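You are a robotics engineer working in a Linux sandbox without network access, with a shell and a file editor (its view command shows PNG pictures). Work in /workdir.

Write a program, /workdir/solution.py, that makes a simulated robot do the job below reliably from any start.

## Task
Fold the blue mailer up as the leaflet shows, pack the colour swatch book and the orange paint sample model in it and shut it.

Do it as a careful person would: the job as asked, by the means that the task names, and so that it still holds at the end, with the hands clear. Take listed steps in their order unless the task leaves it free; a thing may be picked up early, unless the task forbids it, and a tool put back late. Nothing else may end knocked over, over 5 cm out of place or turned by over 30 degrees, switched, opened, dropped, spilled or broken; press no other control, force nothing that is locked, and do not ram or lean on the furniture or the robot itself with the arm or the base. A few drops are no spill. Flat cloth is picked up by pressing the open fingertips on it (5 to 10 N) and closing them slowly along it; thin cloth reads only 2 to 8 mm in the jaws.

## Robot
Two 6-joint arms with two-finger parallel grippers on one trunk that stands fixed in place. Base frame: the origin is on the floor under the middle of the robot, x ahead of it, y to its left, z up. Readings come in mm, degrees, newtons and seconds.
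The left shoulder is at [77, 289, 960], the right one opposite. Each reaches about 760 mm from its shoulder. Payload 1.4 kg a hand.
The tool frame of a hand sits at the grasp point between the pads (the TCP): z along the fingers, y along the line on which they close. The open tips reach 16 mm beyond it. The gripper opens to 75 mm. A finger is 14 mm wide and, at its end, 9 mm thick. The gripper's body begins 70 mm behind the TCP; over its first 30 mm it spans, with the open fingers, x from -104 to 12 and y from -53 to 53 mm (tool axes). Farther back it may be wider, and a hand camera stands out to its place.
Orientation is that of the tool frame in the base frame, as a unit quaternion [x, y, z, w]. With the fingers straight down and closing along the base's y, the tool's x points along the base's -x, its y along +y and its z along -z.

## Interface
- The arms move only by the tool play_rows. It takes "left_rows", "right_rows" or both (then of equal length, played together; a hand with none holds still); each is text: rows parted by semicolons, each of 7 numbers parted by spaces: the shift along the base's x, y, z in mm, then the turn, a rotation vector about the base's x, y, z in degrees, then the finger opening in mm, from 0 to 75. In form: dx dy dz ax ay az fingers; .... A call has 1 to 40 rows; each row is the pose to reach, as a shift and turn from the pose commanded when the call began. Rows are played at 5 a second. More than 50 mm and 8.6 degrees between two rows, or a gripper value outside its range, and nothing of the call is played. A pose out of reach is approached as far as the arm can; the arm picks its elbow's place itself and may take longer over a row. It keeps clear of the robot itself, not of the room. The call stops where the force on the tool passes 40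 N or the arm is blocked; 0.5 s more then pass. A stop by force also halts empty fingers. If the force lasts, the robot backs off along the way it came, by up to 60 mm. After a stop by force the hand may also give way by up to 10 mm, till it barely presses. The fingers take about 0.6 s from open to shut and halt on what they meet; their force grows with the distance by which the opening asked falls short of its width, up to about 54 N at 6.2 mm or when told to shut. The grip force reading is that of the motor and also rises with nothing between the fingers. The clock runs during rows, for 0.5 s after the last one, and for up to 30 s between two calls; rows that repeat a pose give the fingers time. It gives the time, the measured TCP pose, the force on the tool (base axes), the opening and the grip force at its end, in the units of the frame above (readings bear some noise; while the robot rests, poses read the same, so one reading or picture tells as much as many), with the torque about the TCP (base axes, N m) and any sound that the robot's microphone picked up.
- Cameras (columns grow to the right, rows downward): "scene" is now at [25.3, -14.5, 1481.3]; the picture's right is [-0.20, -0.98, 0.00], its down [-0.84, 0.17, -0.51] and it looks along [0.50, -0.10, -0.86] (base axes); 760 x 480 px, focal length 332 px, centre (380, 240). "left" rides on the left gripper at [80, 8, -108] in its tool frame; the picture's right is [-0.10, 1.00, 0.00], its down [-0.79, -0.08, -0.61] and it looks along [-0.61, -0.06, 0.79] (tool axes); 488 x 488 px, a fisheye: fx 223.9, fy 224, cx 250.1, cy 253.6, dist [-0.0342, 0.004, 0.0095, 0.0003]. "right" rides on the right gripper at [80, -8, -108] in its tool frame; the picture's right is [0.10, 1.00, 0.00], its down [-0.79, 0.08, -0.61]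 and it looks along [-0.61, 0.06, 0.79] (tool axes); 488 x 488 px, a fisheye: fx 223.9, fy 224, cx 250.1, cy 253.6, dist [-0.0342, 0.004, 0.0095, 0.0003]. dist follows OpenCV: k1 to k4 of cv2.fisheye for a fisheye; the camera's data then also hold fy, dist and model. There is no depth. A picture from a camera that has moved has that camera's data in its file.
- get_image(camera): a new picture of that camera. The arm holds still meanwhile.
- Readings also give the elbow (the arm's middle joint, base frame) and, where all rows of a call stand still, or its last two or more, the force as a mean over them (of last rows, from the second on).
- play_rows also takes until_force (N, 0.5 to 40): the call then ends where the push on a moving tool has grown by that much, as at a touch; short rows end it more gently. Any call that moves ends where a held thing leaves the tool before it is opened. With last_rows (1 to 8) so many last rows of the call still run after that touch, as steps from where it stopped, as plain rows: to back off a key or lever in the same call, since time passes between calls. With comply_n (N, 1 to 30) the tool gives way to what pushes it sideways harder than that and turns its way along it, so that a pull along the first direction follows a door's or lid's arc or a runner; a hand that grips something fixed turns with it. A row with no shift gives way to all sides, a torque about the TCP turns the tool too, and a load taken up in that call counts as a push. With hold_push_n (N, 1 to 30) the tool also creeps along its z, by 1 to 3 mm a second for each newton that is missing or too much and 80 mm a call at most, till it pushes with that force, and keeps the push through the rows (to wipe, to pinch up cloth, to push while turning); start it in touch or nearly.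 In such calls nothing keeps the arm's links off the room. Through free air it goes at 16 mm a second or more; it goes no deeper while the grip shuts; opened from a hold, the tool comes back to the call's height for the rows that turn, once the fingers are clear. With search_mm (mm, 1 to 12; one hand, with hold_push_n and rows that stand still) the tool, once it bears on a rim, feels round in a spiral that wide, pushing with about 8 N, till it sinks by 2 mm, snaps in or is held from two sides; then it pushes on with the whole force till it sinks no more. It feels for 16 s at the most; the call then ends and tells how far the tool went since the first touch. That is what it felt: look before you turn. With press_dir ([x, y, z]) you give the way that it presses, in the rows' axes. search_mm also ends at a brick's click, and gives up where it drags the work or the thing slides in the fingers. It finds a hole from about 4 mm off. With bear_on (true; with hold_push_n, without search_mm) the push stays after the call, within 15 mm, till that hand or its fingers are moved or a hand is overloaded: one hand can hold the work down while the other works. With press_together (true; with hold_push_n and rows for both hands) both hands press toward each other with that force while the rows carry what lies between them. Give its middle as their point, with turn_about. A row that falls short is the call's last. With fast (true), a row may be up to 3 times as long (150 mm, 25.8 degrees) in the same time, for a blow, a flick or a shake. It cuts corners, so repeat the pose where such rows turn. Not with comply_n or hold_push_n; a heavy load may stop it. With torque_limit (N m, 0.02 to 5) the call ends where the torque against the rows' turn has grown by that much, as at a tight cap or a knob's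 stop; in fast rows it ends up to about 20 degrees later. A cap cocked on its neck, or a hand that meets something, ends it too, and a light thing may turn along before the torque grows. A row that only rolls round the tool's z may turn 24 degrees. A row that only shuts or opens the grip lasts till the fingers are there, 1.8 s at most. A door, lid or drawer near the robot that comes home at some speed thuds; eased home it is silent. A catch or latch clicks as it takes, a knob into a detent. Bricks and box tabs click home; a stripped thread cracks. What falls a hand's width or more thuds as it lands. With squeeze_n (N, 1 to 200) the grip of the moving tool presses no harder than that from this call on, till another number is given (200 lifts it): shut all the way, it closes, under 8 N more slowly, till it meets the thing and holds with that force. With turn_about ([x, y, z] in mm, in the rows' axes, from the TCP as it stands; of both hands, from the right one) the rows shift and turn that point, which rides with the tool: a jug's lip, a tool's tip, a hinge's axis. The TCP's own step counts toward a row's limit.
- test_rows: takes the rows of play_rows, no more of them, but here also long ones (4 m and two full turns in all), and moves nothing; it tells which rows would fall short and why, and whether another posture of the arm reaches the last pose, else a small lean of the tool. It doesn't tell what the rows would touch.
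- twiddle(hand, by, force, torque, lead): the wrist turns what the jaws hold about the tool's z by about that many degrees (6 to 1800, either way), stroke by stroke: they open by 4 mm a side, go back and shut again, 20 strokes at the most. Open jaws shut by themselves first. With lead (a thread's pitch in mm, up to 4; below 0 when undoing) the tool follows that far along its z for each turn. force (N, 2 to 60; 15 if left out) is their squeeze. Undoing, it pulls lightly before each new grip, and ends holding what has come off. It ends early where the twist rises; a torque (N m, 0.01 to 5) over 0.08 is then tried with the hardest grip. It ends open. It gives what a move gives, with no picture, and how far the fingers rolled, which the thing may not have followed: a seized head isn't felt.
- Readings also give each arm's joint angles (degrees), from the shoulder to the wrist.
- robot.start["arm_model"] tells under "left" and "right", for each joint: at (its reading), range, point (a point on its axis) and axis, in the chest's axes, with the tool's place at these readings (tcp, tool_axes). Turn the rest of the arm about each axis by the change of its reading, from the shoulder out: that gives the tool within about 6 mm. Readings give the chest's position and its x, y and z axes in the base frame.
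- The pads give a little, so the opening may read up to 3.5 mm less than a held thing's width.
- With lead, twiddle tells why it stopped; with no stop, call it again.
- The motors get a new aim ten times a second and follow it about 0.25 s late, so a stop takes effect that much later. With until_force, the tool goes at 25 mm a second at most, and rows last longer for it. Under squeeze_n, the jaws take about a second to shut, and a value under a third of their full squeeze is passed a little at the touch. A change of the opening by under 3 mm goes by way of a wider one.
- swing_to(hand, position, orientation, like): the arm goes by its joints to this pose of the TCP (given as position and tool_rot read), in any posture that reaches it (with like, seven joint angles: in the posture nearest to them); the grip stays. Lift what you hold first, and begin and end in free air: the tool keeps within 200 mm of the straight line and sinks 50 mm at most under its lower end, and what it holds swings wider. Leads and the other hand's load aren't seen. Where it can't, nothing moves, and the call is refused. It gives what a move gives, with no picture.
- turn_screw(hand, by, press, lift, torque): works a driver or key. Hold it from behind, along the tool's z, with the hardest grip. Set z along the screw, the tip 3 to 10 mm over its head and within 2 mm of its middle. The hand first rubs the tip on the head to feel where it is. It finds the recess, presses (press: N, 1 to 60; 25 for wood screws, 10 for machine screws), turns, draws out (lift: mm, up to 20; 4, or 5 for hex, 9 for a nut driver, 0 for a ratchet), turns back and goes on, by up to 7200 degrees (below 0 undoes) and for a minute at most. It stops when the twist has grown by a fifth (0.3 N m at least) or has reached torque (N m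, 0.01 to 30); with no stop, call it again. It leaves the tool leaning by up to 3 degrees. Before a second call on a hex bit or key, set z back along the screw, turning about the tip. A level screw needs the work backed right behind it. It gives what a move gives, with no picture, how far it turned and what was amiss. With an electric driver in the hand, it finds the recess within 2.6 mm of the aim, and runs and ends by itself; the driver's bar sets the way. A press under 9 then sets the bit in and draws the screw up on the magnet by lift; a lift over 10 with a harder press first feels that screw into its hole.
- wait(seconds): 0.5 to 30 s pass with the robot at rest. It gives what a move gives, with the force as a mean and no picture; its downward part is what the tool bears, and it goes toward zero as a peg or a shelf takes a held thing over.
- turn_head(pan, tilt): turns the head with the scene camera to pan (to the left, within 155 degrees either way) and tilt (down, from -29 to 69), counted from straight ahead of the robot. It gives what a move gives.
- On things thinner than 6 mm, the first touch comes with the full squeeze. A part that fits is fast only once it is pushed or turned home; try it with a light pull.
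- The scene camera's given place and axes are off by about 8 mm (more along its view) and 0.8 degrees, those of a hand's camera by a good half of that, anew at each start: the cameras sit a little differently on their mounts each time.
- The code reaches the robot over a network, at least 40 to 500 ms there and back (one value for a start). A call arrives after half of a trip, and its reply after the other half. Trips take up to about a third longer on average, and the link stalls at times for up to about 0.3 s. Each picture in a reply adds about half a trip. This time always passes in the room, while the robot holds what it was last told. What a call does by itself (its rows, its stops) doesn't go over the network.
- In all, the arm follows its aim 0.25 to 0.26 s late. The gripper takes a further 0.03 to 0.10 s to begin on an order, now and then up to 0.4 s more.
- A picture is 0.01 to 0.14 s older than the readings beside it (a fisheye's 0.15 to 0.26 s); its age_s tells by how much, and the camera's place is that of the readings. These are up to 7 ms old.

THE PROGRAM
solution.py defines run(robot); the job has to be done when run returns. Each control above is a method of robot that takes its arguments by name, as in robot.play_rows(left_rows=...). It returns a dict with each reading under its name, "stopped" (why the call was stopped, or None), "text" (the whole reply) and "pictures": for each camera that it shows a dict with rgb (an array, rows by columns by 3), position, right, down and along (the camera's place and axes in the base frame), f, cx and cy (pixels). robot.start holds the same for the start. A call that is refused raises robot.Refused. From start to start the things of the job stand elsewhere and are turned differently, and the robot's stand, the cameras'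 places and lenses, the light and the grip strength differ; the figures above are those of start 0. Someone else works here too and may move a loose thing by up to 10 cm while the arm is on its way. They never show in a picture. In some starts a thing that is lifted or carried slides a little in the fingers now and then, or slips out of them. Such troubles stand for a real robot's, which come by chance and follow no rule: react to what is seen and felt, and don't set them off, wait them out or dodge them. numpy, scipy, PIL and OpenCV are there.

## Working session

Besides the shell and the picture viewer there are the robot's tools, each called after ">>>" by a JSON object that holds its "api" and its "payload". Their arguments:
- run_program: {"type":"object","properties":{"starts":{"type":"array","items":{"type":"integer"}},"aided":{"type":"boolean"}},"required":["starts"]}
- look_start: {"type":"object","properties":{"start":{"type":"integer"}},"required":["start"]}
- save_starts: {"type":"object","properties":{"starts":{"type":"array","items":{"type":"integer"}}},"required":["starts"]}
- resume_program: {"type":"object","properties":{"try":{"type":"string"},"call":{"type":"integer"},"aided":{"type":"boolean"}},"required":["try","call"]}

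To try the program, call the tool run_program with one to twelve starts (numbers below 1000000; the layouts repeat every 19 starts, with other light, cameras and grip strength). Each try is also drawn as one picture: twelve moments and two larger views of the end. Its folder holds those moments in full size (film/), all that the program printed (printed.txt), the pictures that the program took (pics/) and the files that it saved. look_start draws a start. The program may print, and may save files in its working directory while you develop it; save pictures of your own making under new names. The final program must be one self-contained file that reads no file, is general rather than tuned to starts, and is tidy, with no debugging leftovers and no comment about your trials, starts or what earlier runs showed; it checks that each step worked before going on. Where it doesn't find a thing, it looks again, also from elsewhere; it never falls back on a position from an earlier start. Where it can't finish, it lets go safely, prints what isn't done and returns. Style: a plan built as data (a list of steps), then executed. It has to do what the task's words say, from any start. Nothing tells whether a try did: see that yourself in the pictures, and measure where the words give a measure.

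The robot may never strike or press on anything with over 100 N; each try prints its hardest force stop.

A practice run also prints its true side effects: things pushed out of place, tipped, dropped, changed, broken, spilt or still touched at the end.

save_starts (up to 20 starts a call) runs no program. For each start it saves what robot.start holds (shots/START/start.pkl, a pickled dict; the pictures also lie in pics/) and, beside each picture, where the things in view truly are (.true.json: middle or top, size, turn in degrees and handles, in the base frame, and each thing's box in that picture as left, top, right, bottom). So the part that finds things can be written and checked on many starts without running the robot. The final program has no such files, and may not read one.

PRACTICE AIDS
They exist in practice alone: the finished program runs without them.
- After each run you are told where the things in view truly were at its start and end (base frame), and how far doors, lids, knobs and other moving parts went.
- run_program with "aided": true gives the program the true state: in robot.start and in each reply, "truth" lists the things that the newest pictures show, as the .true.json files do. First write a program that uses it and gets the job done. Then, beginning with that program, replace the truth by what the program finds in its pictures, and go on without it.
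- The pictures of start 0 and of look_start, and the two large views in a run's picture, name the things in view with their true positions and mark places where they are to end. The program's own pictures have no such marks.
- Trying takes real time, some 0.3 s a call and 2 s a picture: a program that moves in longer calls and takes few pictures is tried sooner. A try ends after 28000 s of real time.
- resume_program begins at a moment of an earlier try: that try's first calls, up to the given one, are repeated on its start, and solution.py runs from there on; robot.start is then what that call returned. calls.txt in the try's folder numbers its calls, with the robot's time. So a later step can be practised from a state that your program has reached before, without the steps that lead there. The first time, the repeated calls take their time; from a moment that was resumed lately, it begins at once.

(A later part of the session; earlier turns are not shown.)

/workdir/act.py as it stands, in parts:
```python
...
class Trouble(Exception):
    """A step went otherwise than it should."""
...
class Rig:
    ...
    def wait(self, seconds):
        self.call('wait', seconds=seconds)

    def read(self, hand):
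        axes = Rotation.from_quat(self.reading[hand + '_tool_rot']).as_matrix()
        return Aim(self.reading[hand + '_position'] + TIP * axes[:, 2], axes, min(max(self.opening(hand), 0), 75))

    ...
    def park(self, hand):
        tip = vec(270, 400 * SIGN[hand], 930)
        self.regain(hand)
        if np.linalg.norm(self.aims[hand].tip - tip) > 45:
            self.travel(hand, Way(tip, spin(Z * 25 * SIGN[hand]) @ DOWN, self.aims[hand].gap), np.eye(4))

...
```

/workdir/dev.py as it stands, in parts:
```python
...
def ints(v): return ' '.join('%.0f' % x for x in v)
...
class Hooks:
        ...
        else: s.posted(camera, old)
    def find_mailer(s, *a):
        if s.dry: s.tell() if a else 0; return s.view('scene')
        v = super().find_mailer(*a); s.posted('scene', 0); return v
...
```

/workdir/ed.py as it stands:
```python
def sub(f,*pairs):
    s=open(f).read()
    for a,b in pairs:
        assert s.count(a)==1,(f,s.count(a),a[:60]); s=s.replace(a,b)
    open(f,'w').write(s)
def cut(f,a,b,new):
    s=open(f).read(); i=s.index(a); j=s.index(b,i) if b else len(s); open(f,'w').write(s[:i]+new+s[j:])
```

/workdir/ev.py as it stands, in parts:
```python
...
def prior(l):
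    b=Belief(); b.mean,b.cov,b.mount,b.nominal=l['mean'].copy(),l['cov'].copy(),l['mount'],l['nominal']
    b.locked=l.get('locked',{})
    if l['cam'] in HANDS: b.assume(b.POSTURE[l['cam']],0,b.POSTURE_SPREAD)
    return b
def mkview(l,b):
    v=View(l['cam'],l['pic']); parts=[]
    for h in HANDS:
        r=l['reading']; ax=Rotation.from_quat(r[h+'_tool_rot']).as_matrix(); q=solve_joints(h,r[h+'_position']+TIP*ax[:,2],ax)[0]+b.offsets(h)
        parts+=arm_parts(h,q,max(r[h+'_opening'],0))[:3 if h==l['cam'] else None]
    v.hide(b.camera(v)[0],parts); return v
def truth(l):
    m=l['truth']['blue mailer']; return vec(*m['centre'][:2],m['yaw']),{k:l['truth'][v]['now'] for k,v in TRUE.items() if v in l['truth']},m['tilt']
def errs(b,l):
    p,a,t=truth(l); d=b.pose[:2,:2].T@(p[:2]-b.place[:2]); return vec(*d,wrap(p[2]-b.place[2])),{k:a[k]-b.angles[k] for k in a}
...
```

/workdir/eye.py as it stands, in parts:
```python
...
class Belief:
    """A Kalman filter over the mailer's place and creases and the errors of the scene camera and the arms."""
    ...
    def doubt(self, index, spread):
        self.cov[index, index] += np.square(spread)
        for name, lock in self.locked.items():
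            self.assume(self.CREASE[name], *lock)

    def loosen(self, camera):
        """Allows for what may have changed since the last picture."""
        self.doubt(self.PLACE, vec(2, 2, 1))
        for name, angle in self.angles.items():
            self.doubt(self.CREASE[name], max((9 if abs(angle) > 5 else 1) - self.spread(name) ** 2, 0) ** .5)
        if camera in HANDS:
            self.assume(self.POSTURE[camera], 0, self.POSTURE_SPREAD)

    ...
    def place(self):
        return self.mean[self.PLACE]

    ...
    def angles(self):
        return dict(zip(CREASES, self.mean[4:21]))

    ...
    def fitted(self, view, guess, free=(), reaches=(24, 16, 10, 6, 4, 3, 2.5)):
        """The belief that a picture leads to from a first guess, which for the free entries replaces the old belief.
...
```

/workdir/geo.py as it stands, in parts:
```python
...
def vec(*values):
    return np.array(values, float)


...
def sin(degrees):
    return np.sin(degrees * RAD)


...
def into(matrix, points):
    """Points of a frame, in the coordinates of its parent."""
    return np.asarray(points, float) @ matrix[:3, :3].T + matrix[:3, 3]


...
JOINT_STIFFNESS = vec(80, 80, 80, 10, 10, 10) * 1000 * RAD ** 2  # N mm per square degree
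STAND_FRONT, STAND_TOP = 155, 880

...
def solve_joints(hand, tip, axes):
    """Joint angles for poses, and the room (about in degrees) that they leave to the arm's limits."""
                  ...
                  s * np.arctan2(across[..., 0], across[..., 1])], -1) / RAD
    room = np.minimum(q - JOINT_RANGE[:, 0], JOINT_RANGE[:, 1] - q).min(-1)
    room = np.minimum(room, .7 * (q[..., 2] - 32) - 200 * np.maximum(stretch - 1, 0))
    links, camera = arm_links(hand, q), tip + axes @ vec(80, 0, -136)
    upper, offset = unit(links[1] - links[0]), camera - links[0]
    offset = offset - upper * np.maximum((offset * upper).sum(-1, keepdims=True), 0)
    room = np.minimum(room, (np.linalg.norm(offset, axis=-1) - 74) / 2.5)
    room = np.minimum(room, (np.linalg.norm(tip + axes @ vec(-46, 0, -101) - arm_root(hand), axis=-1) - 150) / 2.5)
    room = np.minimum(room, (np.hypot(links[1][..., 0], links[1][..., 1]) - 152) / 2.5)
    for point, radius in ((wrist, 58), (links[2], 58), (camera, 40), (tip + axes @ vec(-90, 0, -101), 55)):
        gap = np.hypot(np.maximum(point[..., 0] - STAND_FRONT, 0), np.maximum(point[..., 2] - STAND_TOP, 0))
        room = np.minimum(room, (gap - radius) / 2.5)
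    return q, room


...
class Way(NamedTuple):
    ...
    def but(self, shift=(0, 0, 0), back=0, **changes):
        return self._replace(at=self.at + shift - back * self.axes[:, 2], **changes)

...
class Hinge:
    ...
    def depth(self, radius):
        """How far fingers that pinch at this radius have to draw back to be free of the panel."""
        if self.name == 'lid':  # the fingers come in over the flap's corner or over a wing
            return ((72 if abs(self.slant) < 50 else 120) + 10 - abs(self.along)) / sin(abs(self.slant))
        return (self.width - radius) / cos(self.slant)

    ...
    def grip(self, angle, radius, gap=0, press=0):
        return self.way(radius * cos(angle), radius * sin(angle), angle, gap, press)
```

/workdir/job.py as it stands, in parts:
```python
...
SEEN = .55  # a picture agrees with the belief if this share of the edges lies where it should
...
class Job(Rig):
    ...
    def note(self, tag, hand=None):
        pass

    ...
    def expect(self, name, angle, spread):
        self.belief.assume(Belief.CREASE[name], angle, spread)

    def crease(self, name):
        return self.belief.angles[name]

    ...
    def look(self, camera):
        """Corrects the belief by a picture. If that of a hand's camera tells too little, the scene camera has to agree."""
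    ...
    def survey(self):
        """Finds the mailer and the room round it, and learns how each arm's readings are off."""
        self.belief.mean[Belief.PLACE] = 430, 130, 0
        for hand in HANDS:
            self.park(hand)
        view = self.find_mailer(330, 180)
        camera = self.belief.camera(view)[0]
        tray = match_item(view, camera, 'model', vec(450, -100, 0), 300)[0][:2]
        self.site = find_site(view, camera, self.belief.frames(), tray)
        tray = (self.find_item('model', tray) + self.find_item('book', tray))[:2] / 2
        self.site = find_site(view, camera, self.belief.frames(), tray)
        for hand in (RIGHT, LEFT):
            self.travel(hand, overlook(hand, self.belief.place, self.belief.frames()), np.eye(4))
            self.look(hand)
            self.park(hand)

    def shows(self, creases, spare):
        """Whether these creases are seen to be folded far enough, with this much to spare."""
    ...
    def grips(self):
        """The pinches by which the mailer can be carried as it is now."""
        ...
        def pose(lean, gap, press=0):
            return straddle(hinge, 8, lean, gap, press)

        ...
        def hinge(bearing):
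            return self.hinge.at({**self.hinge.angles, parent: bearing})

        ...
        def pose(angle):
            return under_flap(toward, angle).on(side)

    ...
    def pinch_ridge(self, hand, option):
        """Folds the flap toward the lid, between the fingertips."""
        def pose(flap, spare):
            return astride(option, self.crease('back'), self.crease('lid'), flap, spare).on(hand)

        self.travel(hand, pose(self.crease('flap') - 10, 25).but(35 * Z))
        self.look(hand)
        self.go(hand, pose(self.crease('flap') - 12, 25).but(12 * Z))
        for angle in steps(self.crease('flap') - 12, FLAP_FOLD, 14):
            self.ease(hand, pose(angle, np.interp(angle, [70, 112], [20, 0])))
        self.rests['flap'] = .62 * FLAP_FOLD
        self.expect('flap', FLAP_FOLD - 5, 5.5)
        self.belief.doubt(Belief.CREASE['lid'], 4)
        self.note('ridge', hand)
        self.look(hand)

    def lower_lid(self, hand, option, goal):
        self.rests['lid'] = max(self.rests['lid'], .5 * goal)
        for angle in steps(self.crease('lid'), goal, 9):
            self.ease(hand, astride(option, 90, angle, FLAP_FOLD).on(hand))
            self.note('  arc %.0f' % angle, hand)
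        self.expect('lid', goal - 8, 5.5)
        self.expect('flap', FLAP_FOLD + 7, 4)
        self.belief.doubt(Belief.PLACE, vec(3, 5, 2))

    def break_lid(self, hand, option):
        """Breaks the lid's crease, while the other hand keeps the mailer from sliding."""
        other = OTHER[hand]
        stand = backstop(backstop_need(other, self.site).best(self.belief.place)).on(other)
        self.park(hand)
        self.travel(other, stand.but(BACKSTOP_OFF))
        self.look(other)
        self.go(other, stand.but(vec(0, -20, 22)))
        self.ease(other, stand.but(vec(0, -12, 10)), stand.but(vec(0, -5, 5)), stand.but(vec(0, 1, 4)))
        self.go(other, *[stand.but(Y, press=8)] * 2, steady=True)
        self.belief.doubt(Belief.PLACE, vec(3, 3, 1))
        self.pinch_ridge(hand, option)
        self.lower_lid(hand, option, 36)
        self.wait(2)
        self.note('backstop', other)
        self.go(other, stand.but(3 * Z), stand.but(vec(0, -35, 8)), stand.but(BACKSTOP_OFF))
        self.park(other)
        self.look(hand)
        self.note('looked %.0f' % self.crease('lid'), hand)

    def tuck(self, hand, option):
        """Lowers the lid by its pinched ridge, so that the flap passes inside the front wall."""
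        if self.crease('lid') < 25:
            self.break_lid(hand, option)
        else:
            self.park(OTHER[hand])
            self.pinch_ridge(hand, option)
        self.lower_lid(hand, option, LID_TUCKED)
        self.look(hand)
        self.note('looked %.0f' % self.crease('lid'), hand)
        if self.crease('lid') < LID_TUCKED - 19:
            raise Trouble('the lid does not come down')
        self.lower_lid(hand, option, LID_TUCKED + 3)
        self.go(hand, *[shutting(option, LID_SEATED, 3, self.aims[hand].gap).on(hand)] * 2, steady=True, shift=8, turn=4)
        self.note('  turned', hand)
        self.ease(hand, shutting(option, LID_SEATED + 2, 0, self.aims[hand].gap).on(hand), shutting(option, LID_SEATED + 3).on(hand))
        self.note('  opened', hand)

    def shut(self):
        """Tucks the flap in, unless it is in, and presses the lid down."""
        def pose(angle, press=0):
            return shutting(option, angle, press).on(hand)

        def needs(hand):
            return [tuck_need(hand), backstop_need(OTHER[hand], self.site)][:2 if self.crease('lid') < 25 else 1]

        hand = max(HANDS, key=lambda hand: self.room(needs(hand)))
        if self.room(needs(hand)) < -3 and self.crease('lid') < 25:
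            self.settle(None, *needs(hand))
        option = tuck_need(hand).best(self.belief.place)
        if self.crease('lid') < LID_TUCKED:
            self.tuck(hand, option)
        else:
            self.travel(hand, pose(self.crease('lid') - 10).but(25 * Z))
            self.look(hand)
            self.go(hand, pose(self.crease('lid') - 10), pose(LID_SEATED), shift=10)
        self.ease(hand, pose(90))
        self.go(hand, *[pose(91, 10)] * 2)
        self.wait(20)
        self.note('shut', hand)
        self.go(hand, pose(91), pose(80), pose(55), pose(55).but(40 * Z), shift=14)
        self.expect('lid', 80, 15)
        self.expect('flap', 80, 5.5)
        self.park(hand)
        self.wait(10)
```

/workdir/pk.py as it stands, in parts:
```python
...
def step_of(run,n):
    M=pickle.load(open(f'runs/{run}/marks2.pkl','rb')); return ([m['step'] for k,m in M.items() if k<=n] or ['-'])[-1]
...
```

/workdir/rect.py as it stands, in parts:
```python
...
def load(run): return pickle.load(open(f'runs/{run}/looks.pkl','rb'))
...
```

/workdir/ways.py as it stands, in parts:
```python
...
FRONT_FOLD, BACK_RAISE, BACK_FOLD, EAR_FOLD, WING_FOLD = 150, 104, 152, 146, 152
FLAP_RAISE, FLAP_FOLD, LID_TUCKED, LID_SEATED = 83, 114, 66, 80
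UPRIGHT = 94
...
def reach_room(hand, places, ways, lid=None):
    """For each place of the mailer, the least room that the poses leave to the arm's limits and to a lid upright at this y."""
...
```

```bash
cd /workdir && export OMP_NUM_THREADS=1 OPENBLAS_NUM_THREADS=1; cat > e2.py <<'E'
from ed import *
sub('geo.py',("(np.hypot(links[1][..., 0], links[1][..., 1]) - 152) / 2.5)","(np.linalg.norm(links[1] - CHEST, axis=-1) - 145) / 2.5)"),
("STAND_FRONT, STAND_TOP = 155, 880","STAND_FRONT, STAND_TOP, CHEST = 155, 880, vec(0, 0, 960)"))
sub('job.py',
("""        self.expect('flap', FLAP_FOLD - 5, 5.5)
        self.belief.doubt(Belief.CREASE['lid'], 4)
        self.note('ridge', hand)
        self.look(hand)
""","""        self.expect('flap', FLAP_FOLD - 5, 5.5)
        self.note('ridge', hand)
        self.look_along_ridge(hand)

    def look_along_ridge(self, hand):
        \"\"\"Finds how far the pinched lid has come: where it lags, the mailer has slid on before the hand.\"\"\"
        def guess(angle):
            slid = LID_DEPTH * (sin(lid) - sin(angle)) * self.belief.pose[:2, 1]
            return self.belief.guess(free, (*self.belief.place[:2] - slid, angle))

        self.belief.loosen(hand)
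        self.belief.doubt(Belief.CREASE['lid'], 4)
        view, lid, free = self.view(hand), self.crease('lid'), [0, 1, Belief.CREASE['lid']]
        belief = max((self.belief.fitted(view, guess(angle), free) for angle in np.arange(lid + 8, -9, -8)),
                     key=lambda trial: trial.merit)
        if belief.share < SEEN - .1:
            raise Trouble('the lid is not between the fingers')
        self.belief = belief
        self.note('looked %.0f %.0f %.2f' % (self.crease('lid'), self.crease('flap'), belief.share), hand)
"""),
("""        self.expect('lid', goal - 8, 5.5)
        self.expect('flap', FLAP_FOLD + 7, 4)
        self.belief.doubt(Belief.PLACE, vec(3, 5, 2))
""","""        self.expect('lid', goal - 8, 5)
        self.expect('flap', FLAP_FOLD + 7, 5)
        self.belief.doubt(Belief.PLACE, vec(3, 5, 2))
"""),
("""        self.lower_lid(hand, option, 36)
        self.wait(2)
""","""        self.lower_lid(hand, option, LID_BROKEN - 12)
        with suppress(Trouble):  # the hands may be too near each other for the rest
            self.lower_lid(hand, option, LID_BROKEN)
        self.wait(2)
"""),
("""        self.look(hand)
        self.note('looked %.0f' % self.crease('lid'), hand)

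    def tuck""","""        self.look_along_ridge(hand)

    def tuck"""),
("""        self.look(hand)
        self.note('looked %.0f' % self.crease('lid'), hand)
        if self.crease('lid') < LID_TUCKED - 19""","""        self.look_along_ridge(hand)
        if self.crease('lid') < LID_TUCKED - 19"""),
("""        self.expect('flap', 80, 5.5)
        self.park(hand)
""","""        self.expect('flap', 90, 5.5)
        self.look(hand)
        self.note('seen %.0f' % self.crease('lid'), hand)
        self.park(hand)
"""))
sub('ways.py',("FLAP_RAISE, FLAP_FOLD, LID_TUCKED, LID_SEATED = 83, 114, 66, 80","FLAP_RAISE, FLAP_FOLD, LID_BROKEN, LID_TUCKED, LID_SEATED = 83, 114, 48, 66, 80\nLID_DEPTH = 100"))
sub('dev.py',("    def find_mailer(s, *a):","""    def look_along_ridge(s, hand):
        if s.dry: return s.view(hand)
        super().look_along_ridge(hand); s.looks[-1].update(post=s.belief.mean.copy(), share=s.belief.share)
    def find_mailer(s, *a):"""))
E
python3 e2.py; cat > ev3.py <<'E'
from ev import *
import time
for run in sys.argv[1:]:
    run=run.replace('/','_start'); print('#',run,end=' ')
    for l in load(run):
        if step_of(run,l['n'])!='lid' or l['cam']=='scene': continue
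        b=prior(l); p,a,t=truth(l)
        if not (a['flap']>104 and b.angles['flap']>100 and 30<l['reading'][l['cam']+'_opening']<55): continue
        j=Job.__new__(Job); j.belief=b; v=mkview(l,b); j.view=lambda h:v; l0=b.angles['lid']; t0=time.time()
        try: j.look_along_ridge(l['cam'])
        except Trouble: print('LOST',end=' ')
        b=j.belief; e,a1=errs(b,l)
        print('%d %.2f [%s] lid %.0f>%.0f/%.0f fl %.0f/%.0f;'%(l['n'],getattr(b,'share',0),ints(e),l0,b.angles['lid'],a['lid'],b.angles['flap'],a['flap']),end=' ')
    print('%.1fs'%(time.time()-t0))
E
timeout 500 python3 ev3.py 042/{95,97,99,100,102,103,104,109,110,111,113}
```

```text
# 042_start95 465 0.79 [12 9 -1] lid 1>1/2 fl 119/119; 473 0.82 [8 4 -1] lid 28>20/20 fl 127/130; 480 0.75 [10 7 -2] lid 58>50/55 fl 127/132; 1.0s
# 042_start97 569 0.84 [-1 10 1] lid 1>1/3 fl 110/112; 577 0.72 [-1 3 0] lid 28>23/21 fl 127/130; 584 0.78 [-2 7 0] lid 58>58/55 fl 127/131; 1.0s
# 042_start99 485 0.78 [-6 3 -0] lid 2>1/5 fl 109/112; 493 0.80 [-6 -6 1] lid 28>26/23 fl 125/128; 499 0.83 [-6 -2 1] lid 58>65/65 fl 127/122; 1.0s
# 042_start100 475 0.83 [-5 1 -1] lid 4>2/4 fl 113/111; 483 0.77 [-4 -3 1] lid 28>10/8 fl 127/137; 493 0.69 [-5 -1 1] lid 58>32/29 fl 127/127; 518 0.74 [-2 9 -0] lid 12>5/13 fl 110/111; 525 0.68 [-5 7 0] lid 28>19/28 fl 121/123; 531 0.75 [-2 3 1] lid 58>67/65 fl 127/122; 1.0s
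# 042_start102 483 0.85 [-9 -13 1] lid 2>2/1 fl 117/118; 491 0.72 [-8 1 1] lid 28>18/20 fl 130/133; 498 0.81 [-8 -9 2] lid 58>62/58 fl 127/133; 1.0s
# 042_start103 502 0.80 [-0 7 -0] lid 2>4/4 fl 116/116; 510 0.72 [3 12 -0] lid 28>18/18 fl 132/134; 517 0.69 [-1 7 0] lid 58>31/29 fl 127/132; 1.0s
# 042_start104 488 0.83 [-1 11 2] lid 2>2/4 fl 114/114; 496 0.68 [-2 1 0] lid 28>22/20 fl 130/133; 502 0.67 [-2 1 -0] lid 58>20/19 fl 127/152; 525 0.72 [-0 13 1] lid 9>1/9 fl 117/116; 533 0.60 [-2 5 1] lid 28>28/24 fl 124/125; 539 0.75 [-2 6 1] lid 58>66/66 fl 127/118; 1.1s
# 042_start109 496 0.71 [9 -4 -1] lid 2>0/4 fl 112/114; 504 0.54 [9 -5 -2] lid 28>26/22 fl 126/129; 511 0.78 [7 -4 -2] lid 58>63/64 fl 127/124; 1.1s
# 042_start110 600 0.79 [-5 7 2] lid 2>1/3 fl 112/115; 610 0.65 [-8 9 2] lid 28>11/8 fl 122/134; 618 0.61 [-5 -0 1] lid 58>27/23 fl 130/136; 643 0.53 [-3 1 0] lid 13>15/13 fl 115/116; 651 0.57 [-3 17 3] lid 28>18/26 fl 126/129; 658 0.64 [-5 7 1] lid 58>63/60 fl 127/131; 1.1s
# 042_start111 517 0.83 [8 0 -1] lid 2>2/2 fl 119/120; 525 0.60 [11 -0 -0] lid 28>19/19 fl 127/136; 531 0.72 [7 6 0] lid 58>31/28 fl 127/133; 554 0.68 [8 11 -3] lid 15>12/18 fl 112/113; 561 0.65 [8 1 -0] lid 28>26/28 fl 121/124; 567 0.76 [7 2 -1] lid 58>66/66 fl 127/124; 1.0s
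# 042_start113 476 0.78 [15 8 -1] lid 1>1/4 fl 105/107; 484 0.74 [13 -0 -2] lid 28>25/21 fl 127/133; 490 0.54 [10 11 -1] lid 58>33/30 fl 126/126; 513 0.59 [13 3 -1] lid 18>21/19 fl 111/111; 519 0.66 [13 -0 -2] lid 28>33/30 fl 127/127; 525 0.73 [13 3 -1] lid 58>64/63 fl 127/125; 1.1s
```

```bash
cd /workdir && export OMP_NUM_THREADS=1 OPENBLAS_NUM_THREADS=1; cat > e3.py <<'E'
from ed import *
sub('job.py',("""        self.lower_lid(hand, option, LID_TUCKED)
        self.look_along_ridge(hand)
        if self.crease('lid') < LID_TUCKED - 19:
            raise Trouble('the lid does not come down')
""","""        for goal in (LID_BROKEN + 3, LID_TUCKED):
            self.lower_lid(hand, option, goal)
            self.look_along_ridge(hand)
            if self.crease('lid') < goal - 21:
                raise Trouble('the lid does not come down')
"""))
E
python3 e3.py; V=1 timeout 300 python3 dry.py 3 9 15 2>&1 | cut -c1-150
```

```text
  station push Push(point=array([185., -47.,   0.]), azimuth=90, length=110) left (-38, 12, 0) 9 -> [451.9 329.7 -53.1]
  station [451 329   6] 27 c0/30 [0]
  station [391 329 236] 20 c0/0 [0, None, 2]
  station [391 329 236] 20 c0/0 [0]
  station [ 391  329 -123] 32 c0/0 [None, 12]
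  station [ 511  299 -123] 9 c0/0 [0]
  station [ 316  209 -103] 17 c1/1 [0]
  station [ 346  119 -103] 8 c48/48 [0, None, 9]
  station [ 346  119 -103] 8 c48/48 [np.int64(0)]
  station [ 346  119 -103] 8 c48/48 [np.int64(0)]
  station [331  59 246] 9 c6/48 [0, None, 12]
  station [ 331   59 -112] 9 c6/21 [0]
  station [316 -60 -82] 13 c28/28 [0, None, 4]
  station [331 314 -72] 8 c0/28 [0]
  station [331 314 -72] 8 c0/0 [np.int64(0)]
  station [346 209 -72] 13 c0/0 [0, None, 5]
  station [301 134 257] 15 c6/6 [0, None]
  station right (30, 0, 0) (30, 0, 6)
  station [ 301  134 -102] 12 c6/6 [None]
  station right (15, 0, -8) (15, 0, 6)
  station [301 179 -82] 16 c0/6 [None, 1]
  station [302 179 -82] 16 c0/6 [0]
  station [347 179 -82] 13 c0/0 [0, None, 6]
  station [422 194 -32] 17 c0/1 [0, None, 1]
  station [422 194 -32] 17 c0/1 [0]
  nudged {'settle:200 pinch:298': 3}
3 dry 405 calls 1027 s
  station [461 253  -3] 28 c0/33 [0]
  station [416 314 236] 15 c0/0 [0, None, 2]
  station [416 314 236] 15 c0/0 [0]
  station [ 416  314 -123] 29 c0/0 [None, 12]
  station [ 521  284 -123] 12 c5/5 [0]
  station [341 254 -92] 17 c0/5 [0]
  station [356  89 257] 11 c2/4 [0, None, 9]
  station [356 104 257] 11 c2/4 [0]
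  station [ 356  104 -102] 9 c2/2 [0, None, 12]
  station [ 356  104 -102] 9 c2/2 [np.int64(0)]
  station [325 -60 -82] 17 c2/2 [0, None, 4]
  station [325 -60 -72] 9 c10/10 [0]
  station [325 -60 -72] 9 c10/10 [np.int64(0)]
  station [370 164 277] 15 c4/10 [0, None, 5]
  station [370 164 -82] 15 c4/4 [0]
  station [295 164 266] 11 c0/4 [0, None]
  station right (15, 0, 0) (15, 0, 6)
  station [295 239 -93] 14 c0/0 [None, 7, None]
  station [295 239 -93] 14 c0/0 [0, None]
  station right (30, 0, 0) (30, 0, 6)
  station [310 179 -83] 16 c0/0 [None, 7, None, 1]
  station [310 179 -83] 16 c0/0 [0, None, 2]
  station [325  89 266] 15 c0/0 [0, None, 5]
  station [415 179 -33] 16 c0/0 [0, None, 1]
  station [414 179 -33] 16 c0/0 [0]
9 dry 412 calls 1036 s
  station push Push(point=array([  70., -112.,    0.]), azimuth=90, length=65) left (0, 12, 0) 10 -> [400.7 318.1 -41.3]
  station push Push(point=array([-185.,   47.,    0.]), azimuth=-90, length=110) left (-38, 12, 180) 7 -> [378.5 286.3 -19.7]
  station [378 301  40] 16 c10/31 [0]
  station [333 361 230] 7 c12/31 [0, None, 2]
  station [333 361 230] 7 c12/23 [0]
  station [ 348  361 -129] 30 c0/3 [None, 12]
  station [ 483  286 -109] 5 c65/67 [0]
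  station [468 121 -89] 16 c25/65 [0, None, 2, None, 14]
  station [468 121 -89] 16 c25/65 [0, None, 14]
  station [468 121 -79] 22 c8/25 [0, None, 9]
  station [468 121 -79] 22 c13/28 [0]
  station [468 121 270] 9 c25/25 [0, None, 14]
  station [469 121 -89] 9 c25/25 [np.int64(0)]
  station [469  91 -80] 14 c1/22 [0, None, 6]
TROUBLE ['fold_ear:448', 'settle:194', 'let_go:370']
FAILED RuntimeError(Trouble("a pose is out of the right arm's reach")) ['main:128', 'whole:122', 'carry_out:55', 'action:119']
15 dry 198 calls 489 s
```

```bash
cd /workdir && export OMP_NUM_THREADS=1 OPENBLAS_NUM_THREADS=1; cat dry.py; cat > q3.py <<'E'
import sys,runpy,dev,act,numpy as np
from dev import *
old=Job.let_go
def lg(s,*a):
    try: old(s,*a)
    except Trouble as e:
        print([t.name for t in traceback.extract_tb(e.__traceback__)]); h=s.hinge
        print('place',s.belief.place,'hinge',h.along,h.slant,h.angles,s.angle,s.radius)
        for back in (0,20,40,60,80,h.depth(s.radius)+24):
            w=h.grip(s.angle,s.radius,30).but(back=back); p=s.belief.pose; q,r=solve_joints('right',into(p,w.tip),p[:3,:3]@w.axes); print(back,ints(q),round(r,1))
        raise
Job.let_go=lg
sys.argv=['dry.py','15']; runpy.run_path('dry.py',run_name='__main__')
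E
timeout 300 python3 q3.py
```

```text
"""offline kinematic dry run: python3 dry.py START..."""
import sys,os,pickle,json,traceback
from geo import *
import solution
class Fake:
    dry=True
    class Refused(Exception): pass
    def __init__(s,st):
        S=pickle.load(open(f'shots/{st%19}/start.pkl','rb')); T={}
        for c in ['scene','left','right']:
            for t in json.load(open(f'shots/{st%19}/pics/000_{c}.true.json'))['things']: T[t['name']]=t
        s.start=dict(S,truth=list(T.values())); s.r=dict(S); s.n=0; s.bad={}
    def set(s,h,p,R,g):
        q,m=solve_joints(h,p+16*R[:,2],R); w=[t.name+':%d'%t.lineno for t in traceback.extract_stack() if t.filename.endswith(('job.py','ways.py','solution.py','fm.py'))][-1]
        if m<.5 and m<s.bad.get(w,[9])[0]: s.bad[w]=(round(float(m)),h,np.round(q))
        s.r[h+'_position']=list(p); s.r[h+'_tool_rot']=Rotation.from_matrix(R).as_quat(); s.r[h+'_opening']=max(g,2)
    def play_rows(s,**k):
        s.n+=1
        for h in HANDS:
            if h+'_rows' in k:
                h0=h
                p,R=np.array(s.r[h+'_position']),Rotation.from_quat(s.r[h+'_tool_rot']).as_matrix(); rows=[np.array(r.split(),float) for r in k[h+'_rows'].split(';')]; last=np.zeros(7)
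                for v in rows:
                    assert np.linalg.norm(v[:3]-last[:3])<=50 and np.linalg.norm(rotvec(spin(v[3:6])@spin(last[3:6]).T))<=8.6,(v,last); last=v
                    s.set(h,p+v[:3],spin(v[3:6])@R,v[6])
        if k.get('squeeze_n',200)<16: s.r[h0+'_opening']=69
        s.bad.setdefault('_',None); s.bad['_']={30:h0,200:None}.get(k.get('squeeze_n'),s.bad['_'])
        if s.bad['_']: s.r[s.bad['_']+'_opening']=39
        s.r['t']+=len(rows)*.2+.8; return dict(s.r)
    def wait(s,seconds): s.r['t']+=seconds; return dict(s.r)
    def __getattr__(s,n): return lambda **k:dict(s.r)
for st in sys.argv[1:]:
    os.environ['ST']=st; f=Fake(int(st))
    try: solution.run(f)
    except Exception as e: print('FAILED',repr(e),[f'{t.name}:{t.lineno}' for t in traceback.extract_tb(e.__traceback__)[2:]])
    for k,v in [x for x in f.bad.items() if x[0]!='_'][:8]: print('  ',k,*v)
    print(st,'dry',f.n,'calls',round(f.r['t']),'s')
['lg', 'let_go', 'go', 'command', 'command']
place [469.4  91.3 -80. ] hinge 54 75 {'front': np.float64(90.0), 'back': np.float64(88.0), 'lid': np.float64(3.0), 'flap': np.float64(0.0), 'left front ear': np.float64(80.0), 'left back ear': np.float64(80.0), 'left outer': np.float64(48.0), 'left top': np.float64(3.0), 'left inner': np.float64(2.0), 'left wing': np.float64(0.0), 'right front ear': np.float64(-10.0), 'right back ear': np.float64(0.0), 'right outer': np.float64(0.0), 'right top': np.float64(0.0), 'right inner': np.float64(0.0), 'right wing': np.float64(0.0)} 0 87
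0 20 61 53 34 18 -54 14.5
20 18 62 49 42 17 -60 12.1
40 16 64 44 52 16 -67 8.3
60 14 67 35 64 15 -74 2.2
80 12 77 14 83 15 -82 -14.3
102.6809897111663 10 77 14 93 15 -91 -33.7
TROUBLE ['fold_ear:448', 'settle:194', 'lg:5']
FAILED RuntimeError(Trouble("a pose is out of the right arm's reach")) ['main:128', 'whole:122', 'carry_out:55', 'action:119']
15 dry 198 calls 489 s
```

```bash
cd /workdir && export OMP_NUM_THREADS=1 OPENBLAS_NUM_THREADS=1; cat >> q3.py <<'E'
E
python3 - <<'E'
t=open('q3.py').read().replace("Job.let_go=lg","""Job.let_go=lg
import job
pm=job.plan_move
def pm2(here,grips,held,*a):
    r=pm(here,grips,held,*a)
    if held==0: g=grips[0]; print(g.hand,g.hinge.name,g.hinge.slant,g.hinge.angles.get('back'),g.angle,[(n,ints(p),round(reach_room(g.hand,p[None],g.entry)[0])) for n,p in r[0]][-5:])
    return r
job.plan_move=pm2""").replace("h.angles,","")
open('q3.py','w').write(t)
E
timeout 300 python3 q3.py | tail -13 | cut -c1-250
```

```text
right lid 75 74.0 3.0 [(np.int64(0), '469 121 -90', 13)]
right lid 75 94.0 0 [(np.int32(0), '469 121 -80', 13), (np.int32(0), '469 106 -80', 13), (np.int32(0), '469 91 -80', 10), (None, '469 91 -80', 10), (np.int64(6), '469 91 -80', 10)]
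['lg', 'let_go', 'go', 'command', 'command']
place [469.4  91.3 -80. ] hinge 54 75 0 87
0 20 61 53 34 18 -54 14.5
20 18 62 49 42 17 -60 12.1
40 16 64 44 52 16 -67 8.3
60 14 67 35 64 15 -74 2.2
80 12 77 14 83 15 -82 -14.3
102.6809897111663 10 77 14 93 15 -91 -33.7
TROUBLE ['fold_ear:448', 'settle:194', 'lg:5']
FAILED RuntimeError(Trouble("a pose is out of the right arm's reach")) ['main:128', 'whole:122', 'carry_out:55', 'action:119']
15 dry 198 calls 489 s
```

```bash
cd /workdir; ls; wc -l geo.py eye.py act.py ways.py job.py plan.py dev.py; grep -n "released" *.py
```

```text
__pycache__
a1.py
a2.py
a3.py
a4.py
aa.py
act.py
aud.py
body.py
body2.py
body3.py
box.py
cal.pkl
cal.py
cal2.py
calchk.py
calchk2.py
cl.py
cl2.py
dev.py
drive.py
dry.py
dump.py
e1.py
e2.py
e3.py
ed.py
ev.py
ev2.py
ev3.py
exp_A2.py
eye.py
fing.py
fl.py
flat.py
fm.py
frc.py
g1.py
g2.py
g3.py
g4.py
g5.py
geo.py
job.py
jq.py
lay.py
lean.py
lg
lib.py
mont.py
mot.py
mv.py
near.py
o1.py
o10.py
o11.py
o2.py
o3.py
o4.py
o5.py
o6.py
o7.py
o8.py
o9.py
old
p1.py
p2.py
p3.py
pics
pk.py
plan.py
plan1.py
pu.py
q1.py
q2.py
q3.py
rect.py
rect2.py
rect3.py
runs
seq.py
sh.py
sh2.py
shi.py
shots
sim0.py
solution.py
st.py
st2.py
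st3.py
st4.py
st5.py
st6.py
start0
t1.py
tb
top.py
tr.py
v
vis.py
w1.py
ways.py
wedge.py
wm.py
xp.py
xq.py
xr.py
z1.py
z2.py
   345 geo.py
   419 eye.py
   258 act.py
   388 ways.py
   738 job.py
    73 plan.py
   137 dev.py
  2358 total
e1.py:45:            angle = max(self.released(self.hinge.name), SCOOP * (self.hinge.name == 'front'))
job.py:140:    def released(self, name):
job.py:147:        front, back, lid, flap = map(self.released, ('front', 'back', 'lid', 'flap'))
job.py:150:            angle = max(self.released(self.hinge.name), SCOOP * (self.hinge.name == 'front'))
job.py:364:        angle = angle or max(self.released(name), SCOOP * (name == 'front'))
job.py:365:        self.bend(angle, under=self.released('back') if name == 'lid' else None)
p2.py:43:''','''        front, back, lid, flap = map(self.released, ('front', 'back', 'lid', 'flap'))
p2.py:47:''','''    def released(self, name):
p2.py:93:        angle = angle or max(self.released(name), SCOOP * (name == 'front'))
p2.py:94:        self.bend(angle, under=self.released('back') if name == 'lid' else None)
xp.py:80:            b.go(s.h,[I(5.5,to,Lp-5,8),I(6,to-15,g,4),I(6,to-25,g,0),s.P(Lp/2,30,0,75)],deg=5); b.st('released')
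xr.py:48:            b.go(h,[I(5.5,to,Lp-5,8),I(6,to-15,g,4),I(6,to-25,g,0),I(6,0,75,0,30)],deg=5); b.st('released',h)
```

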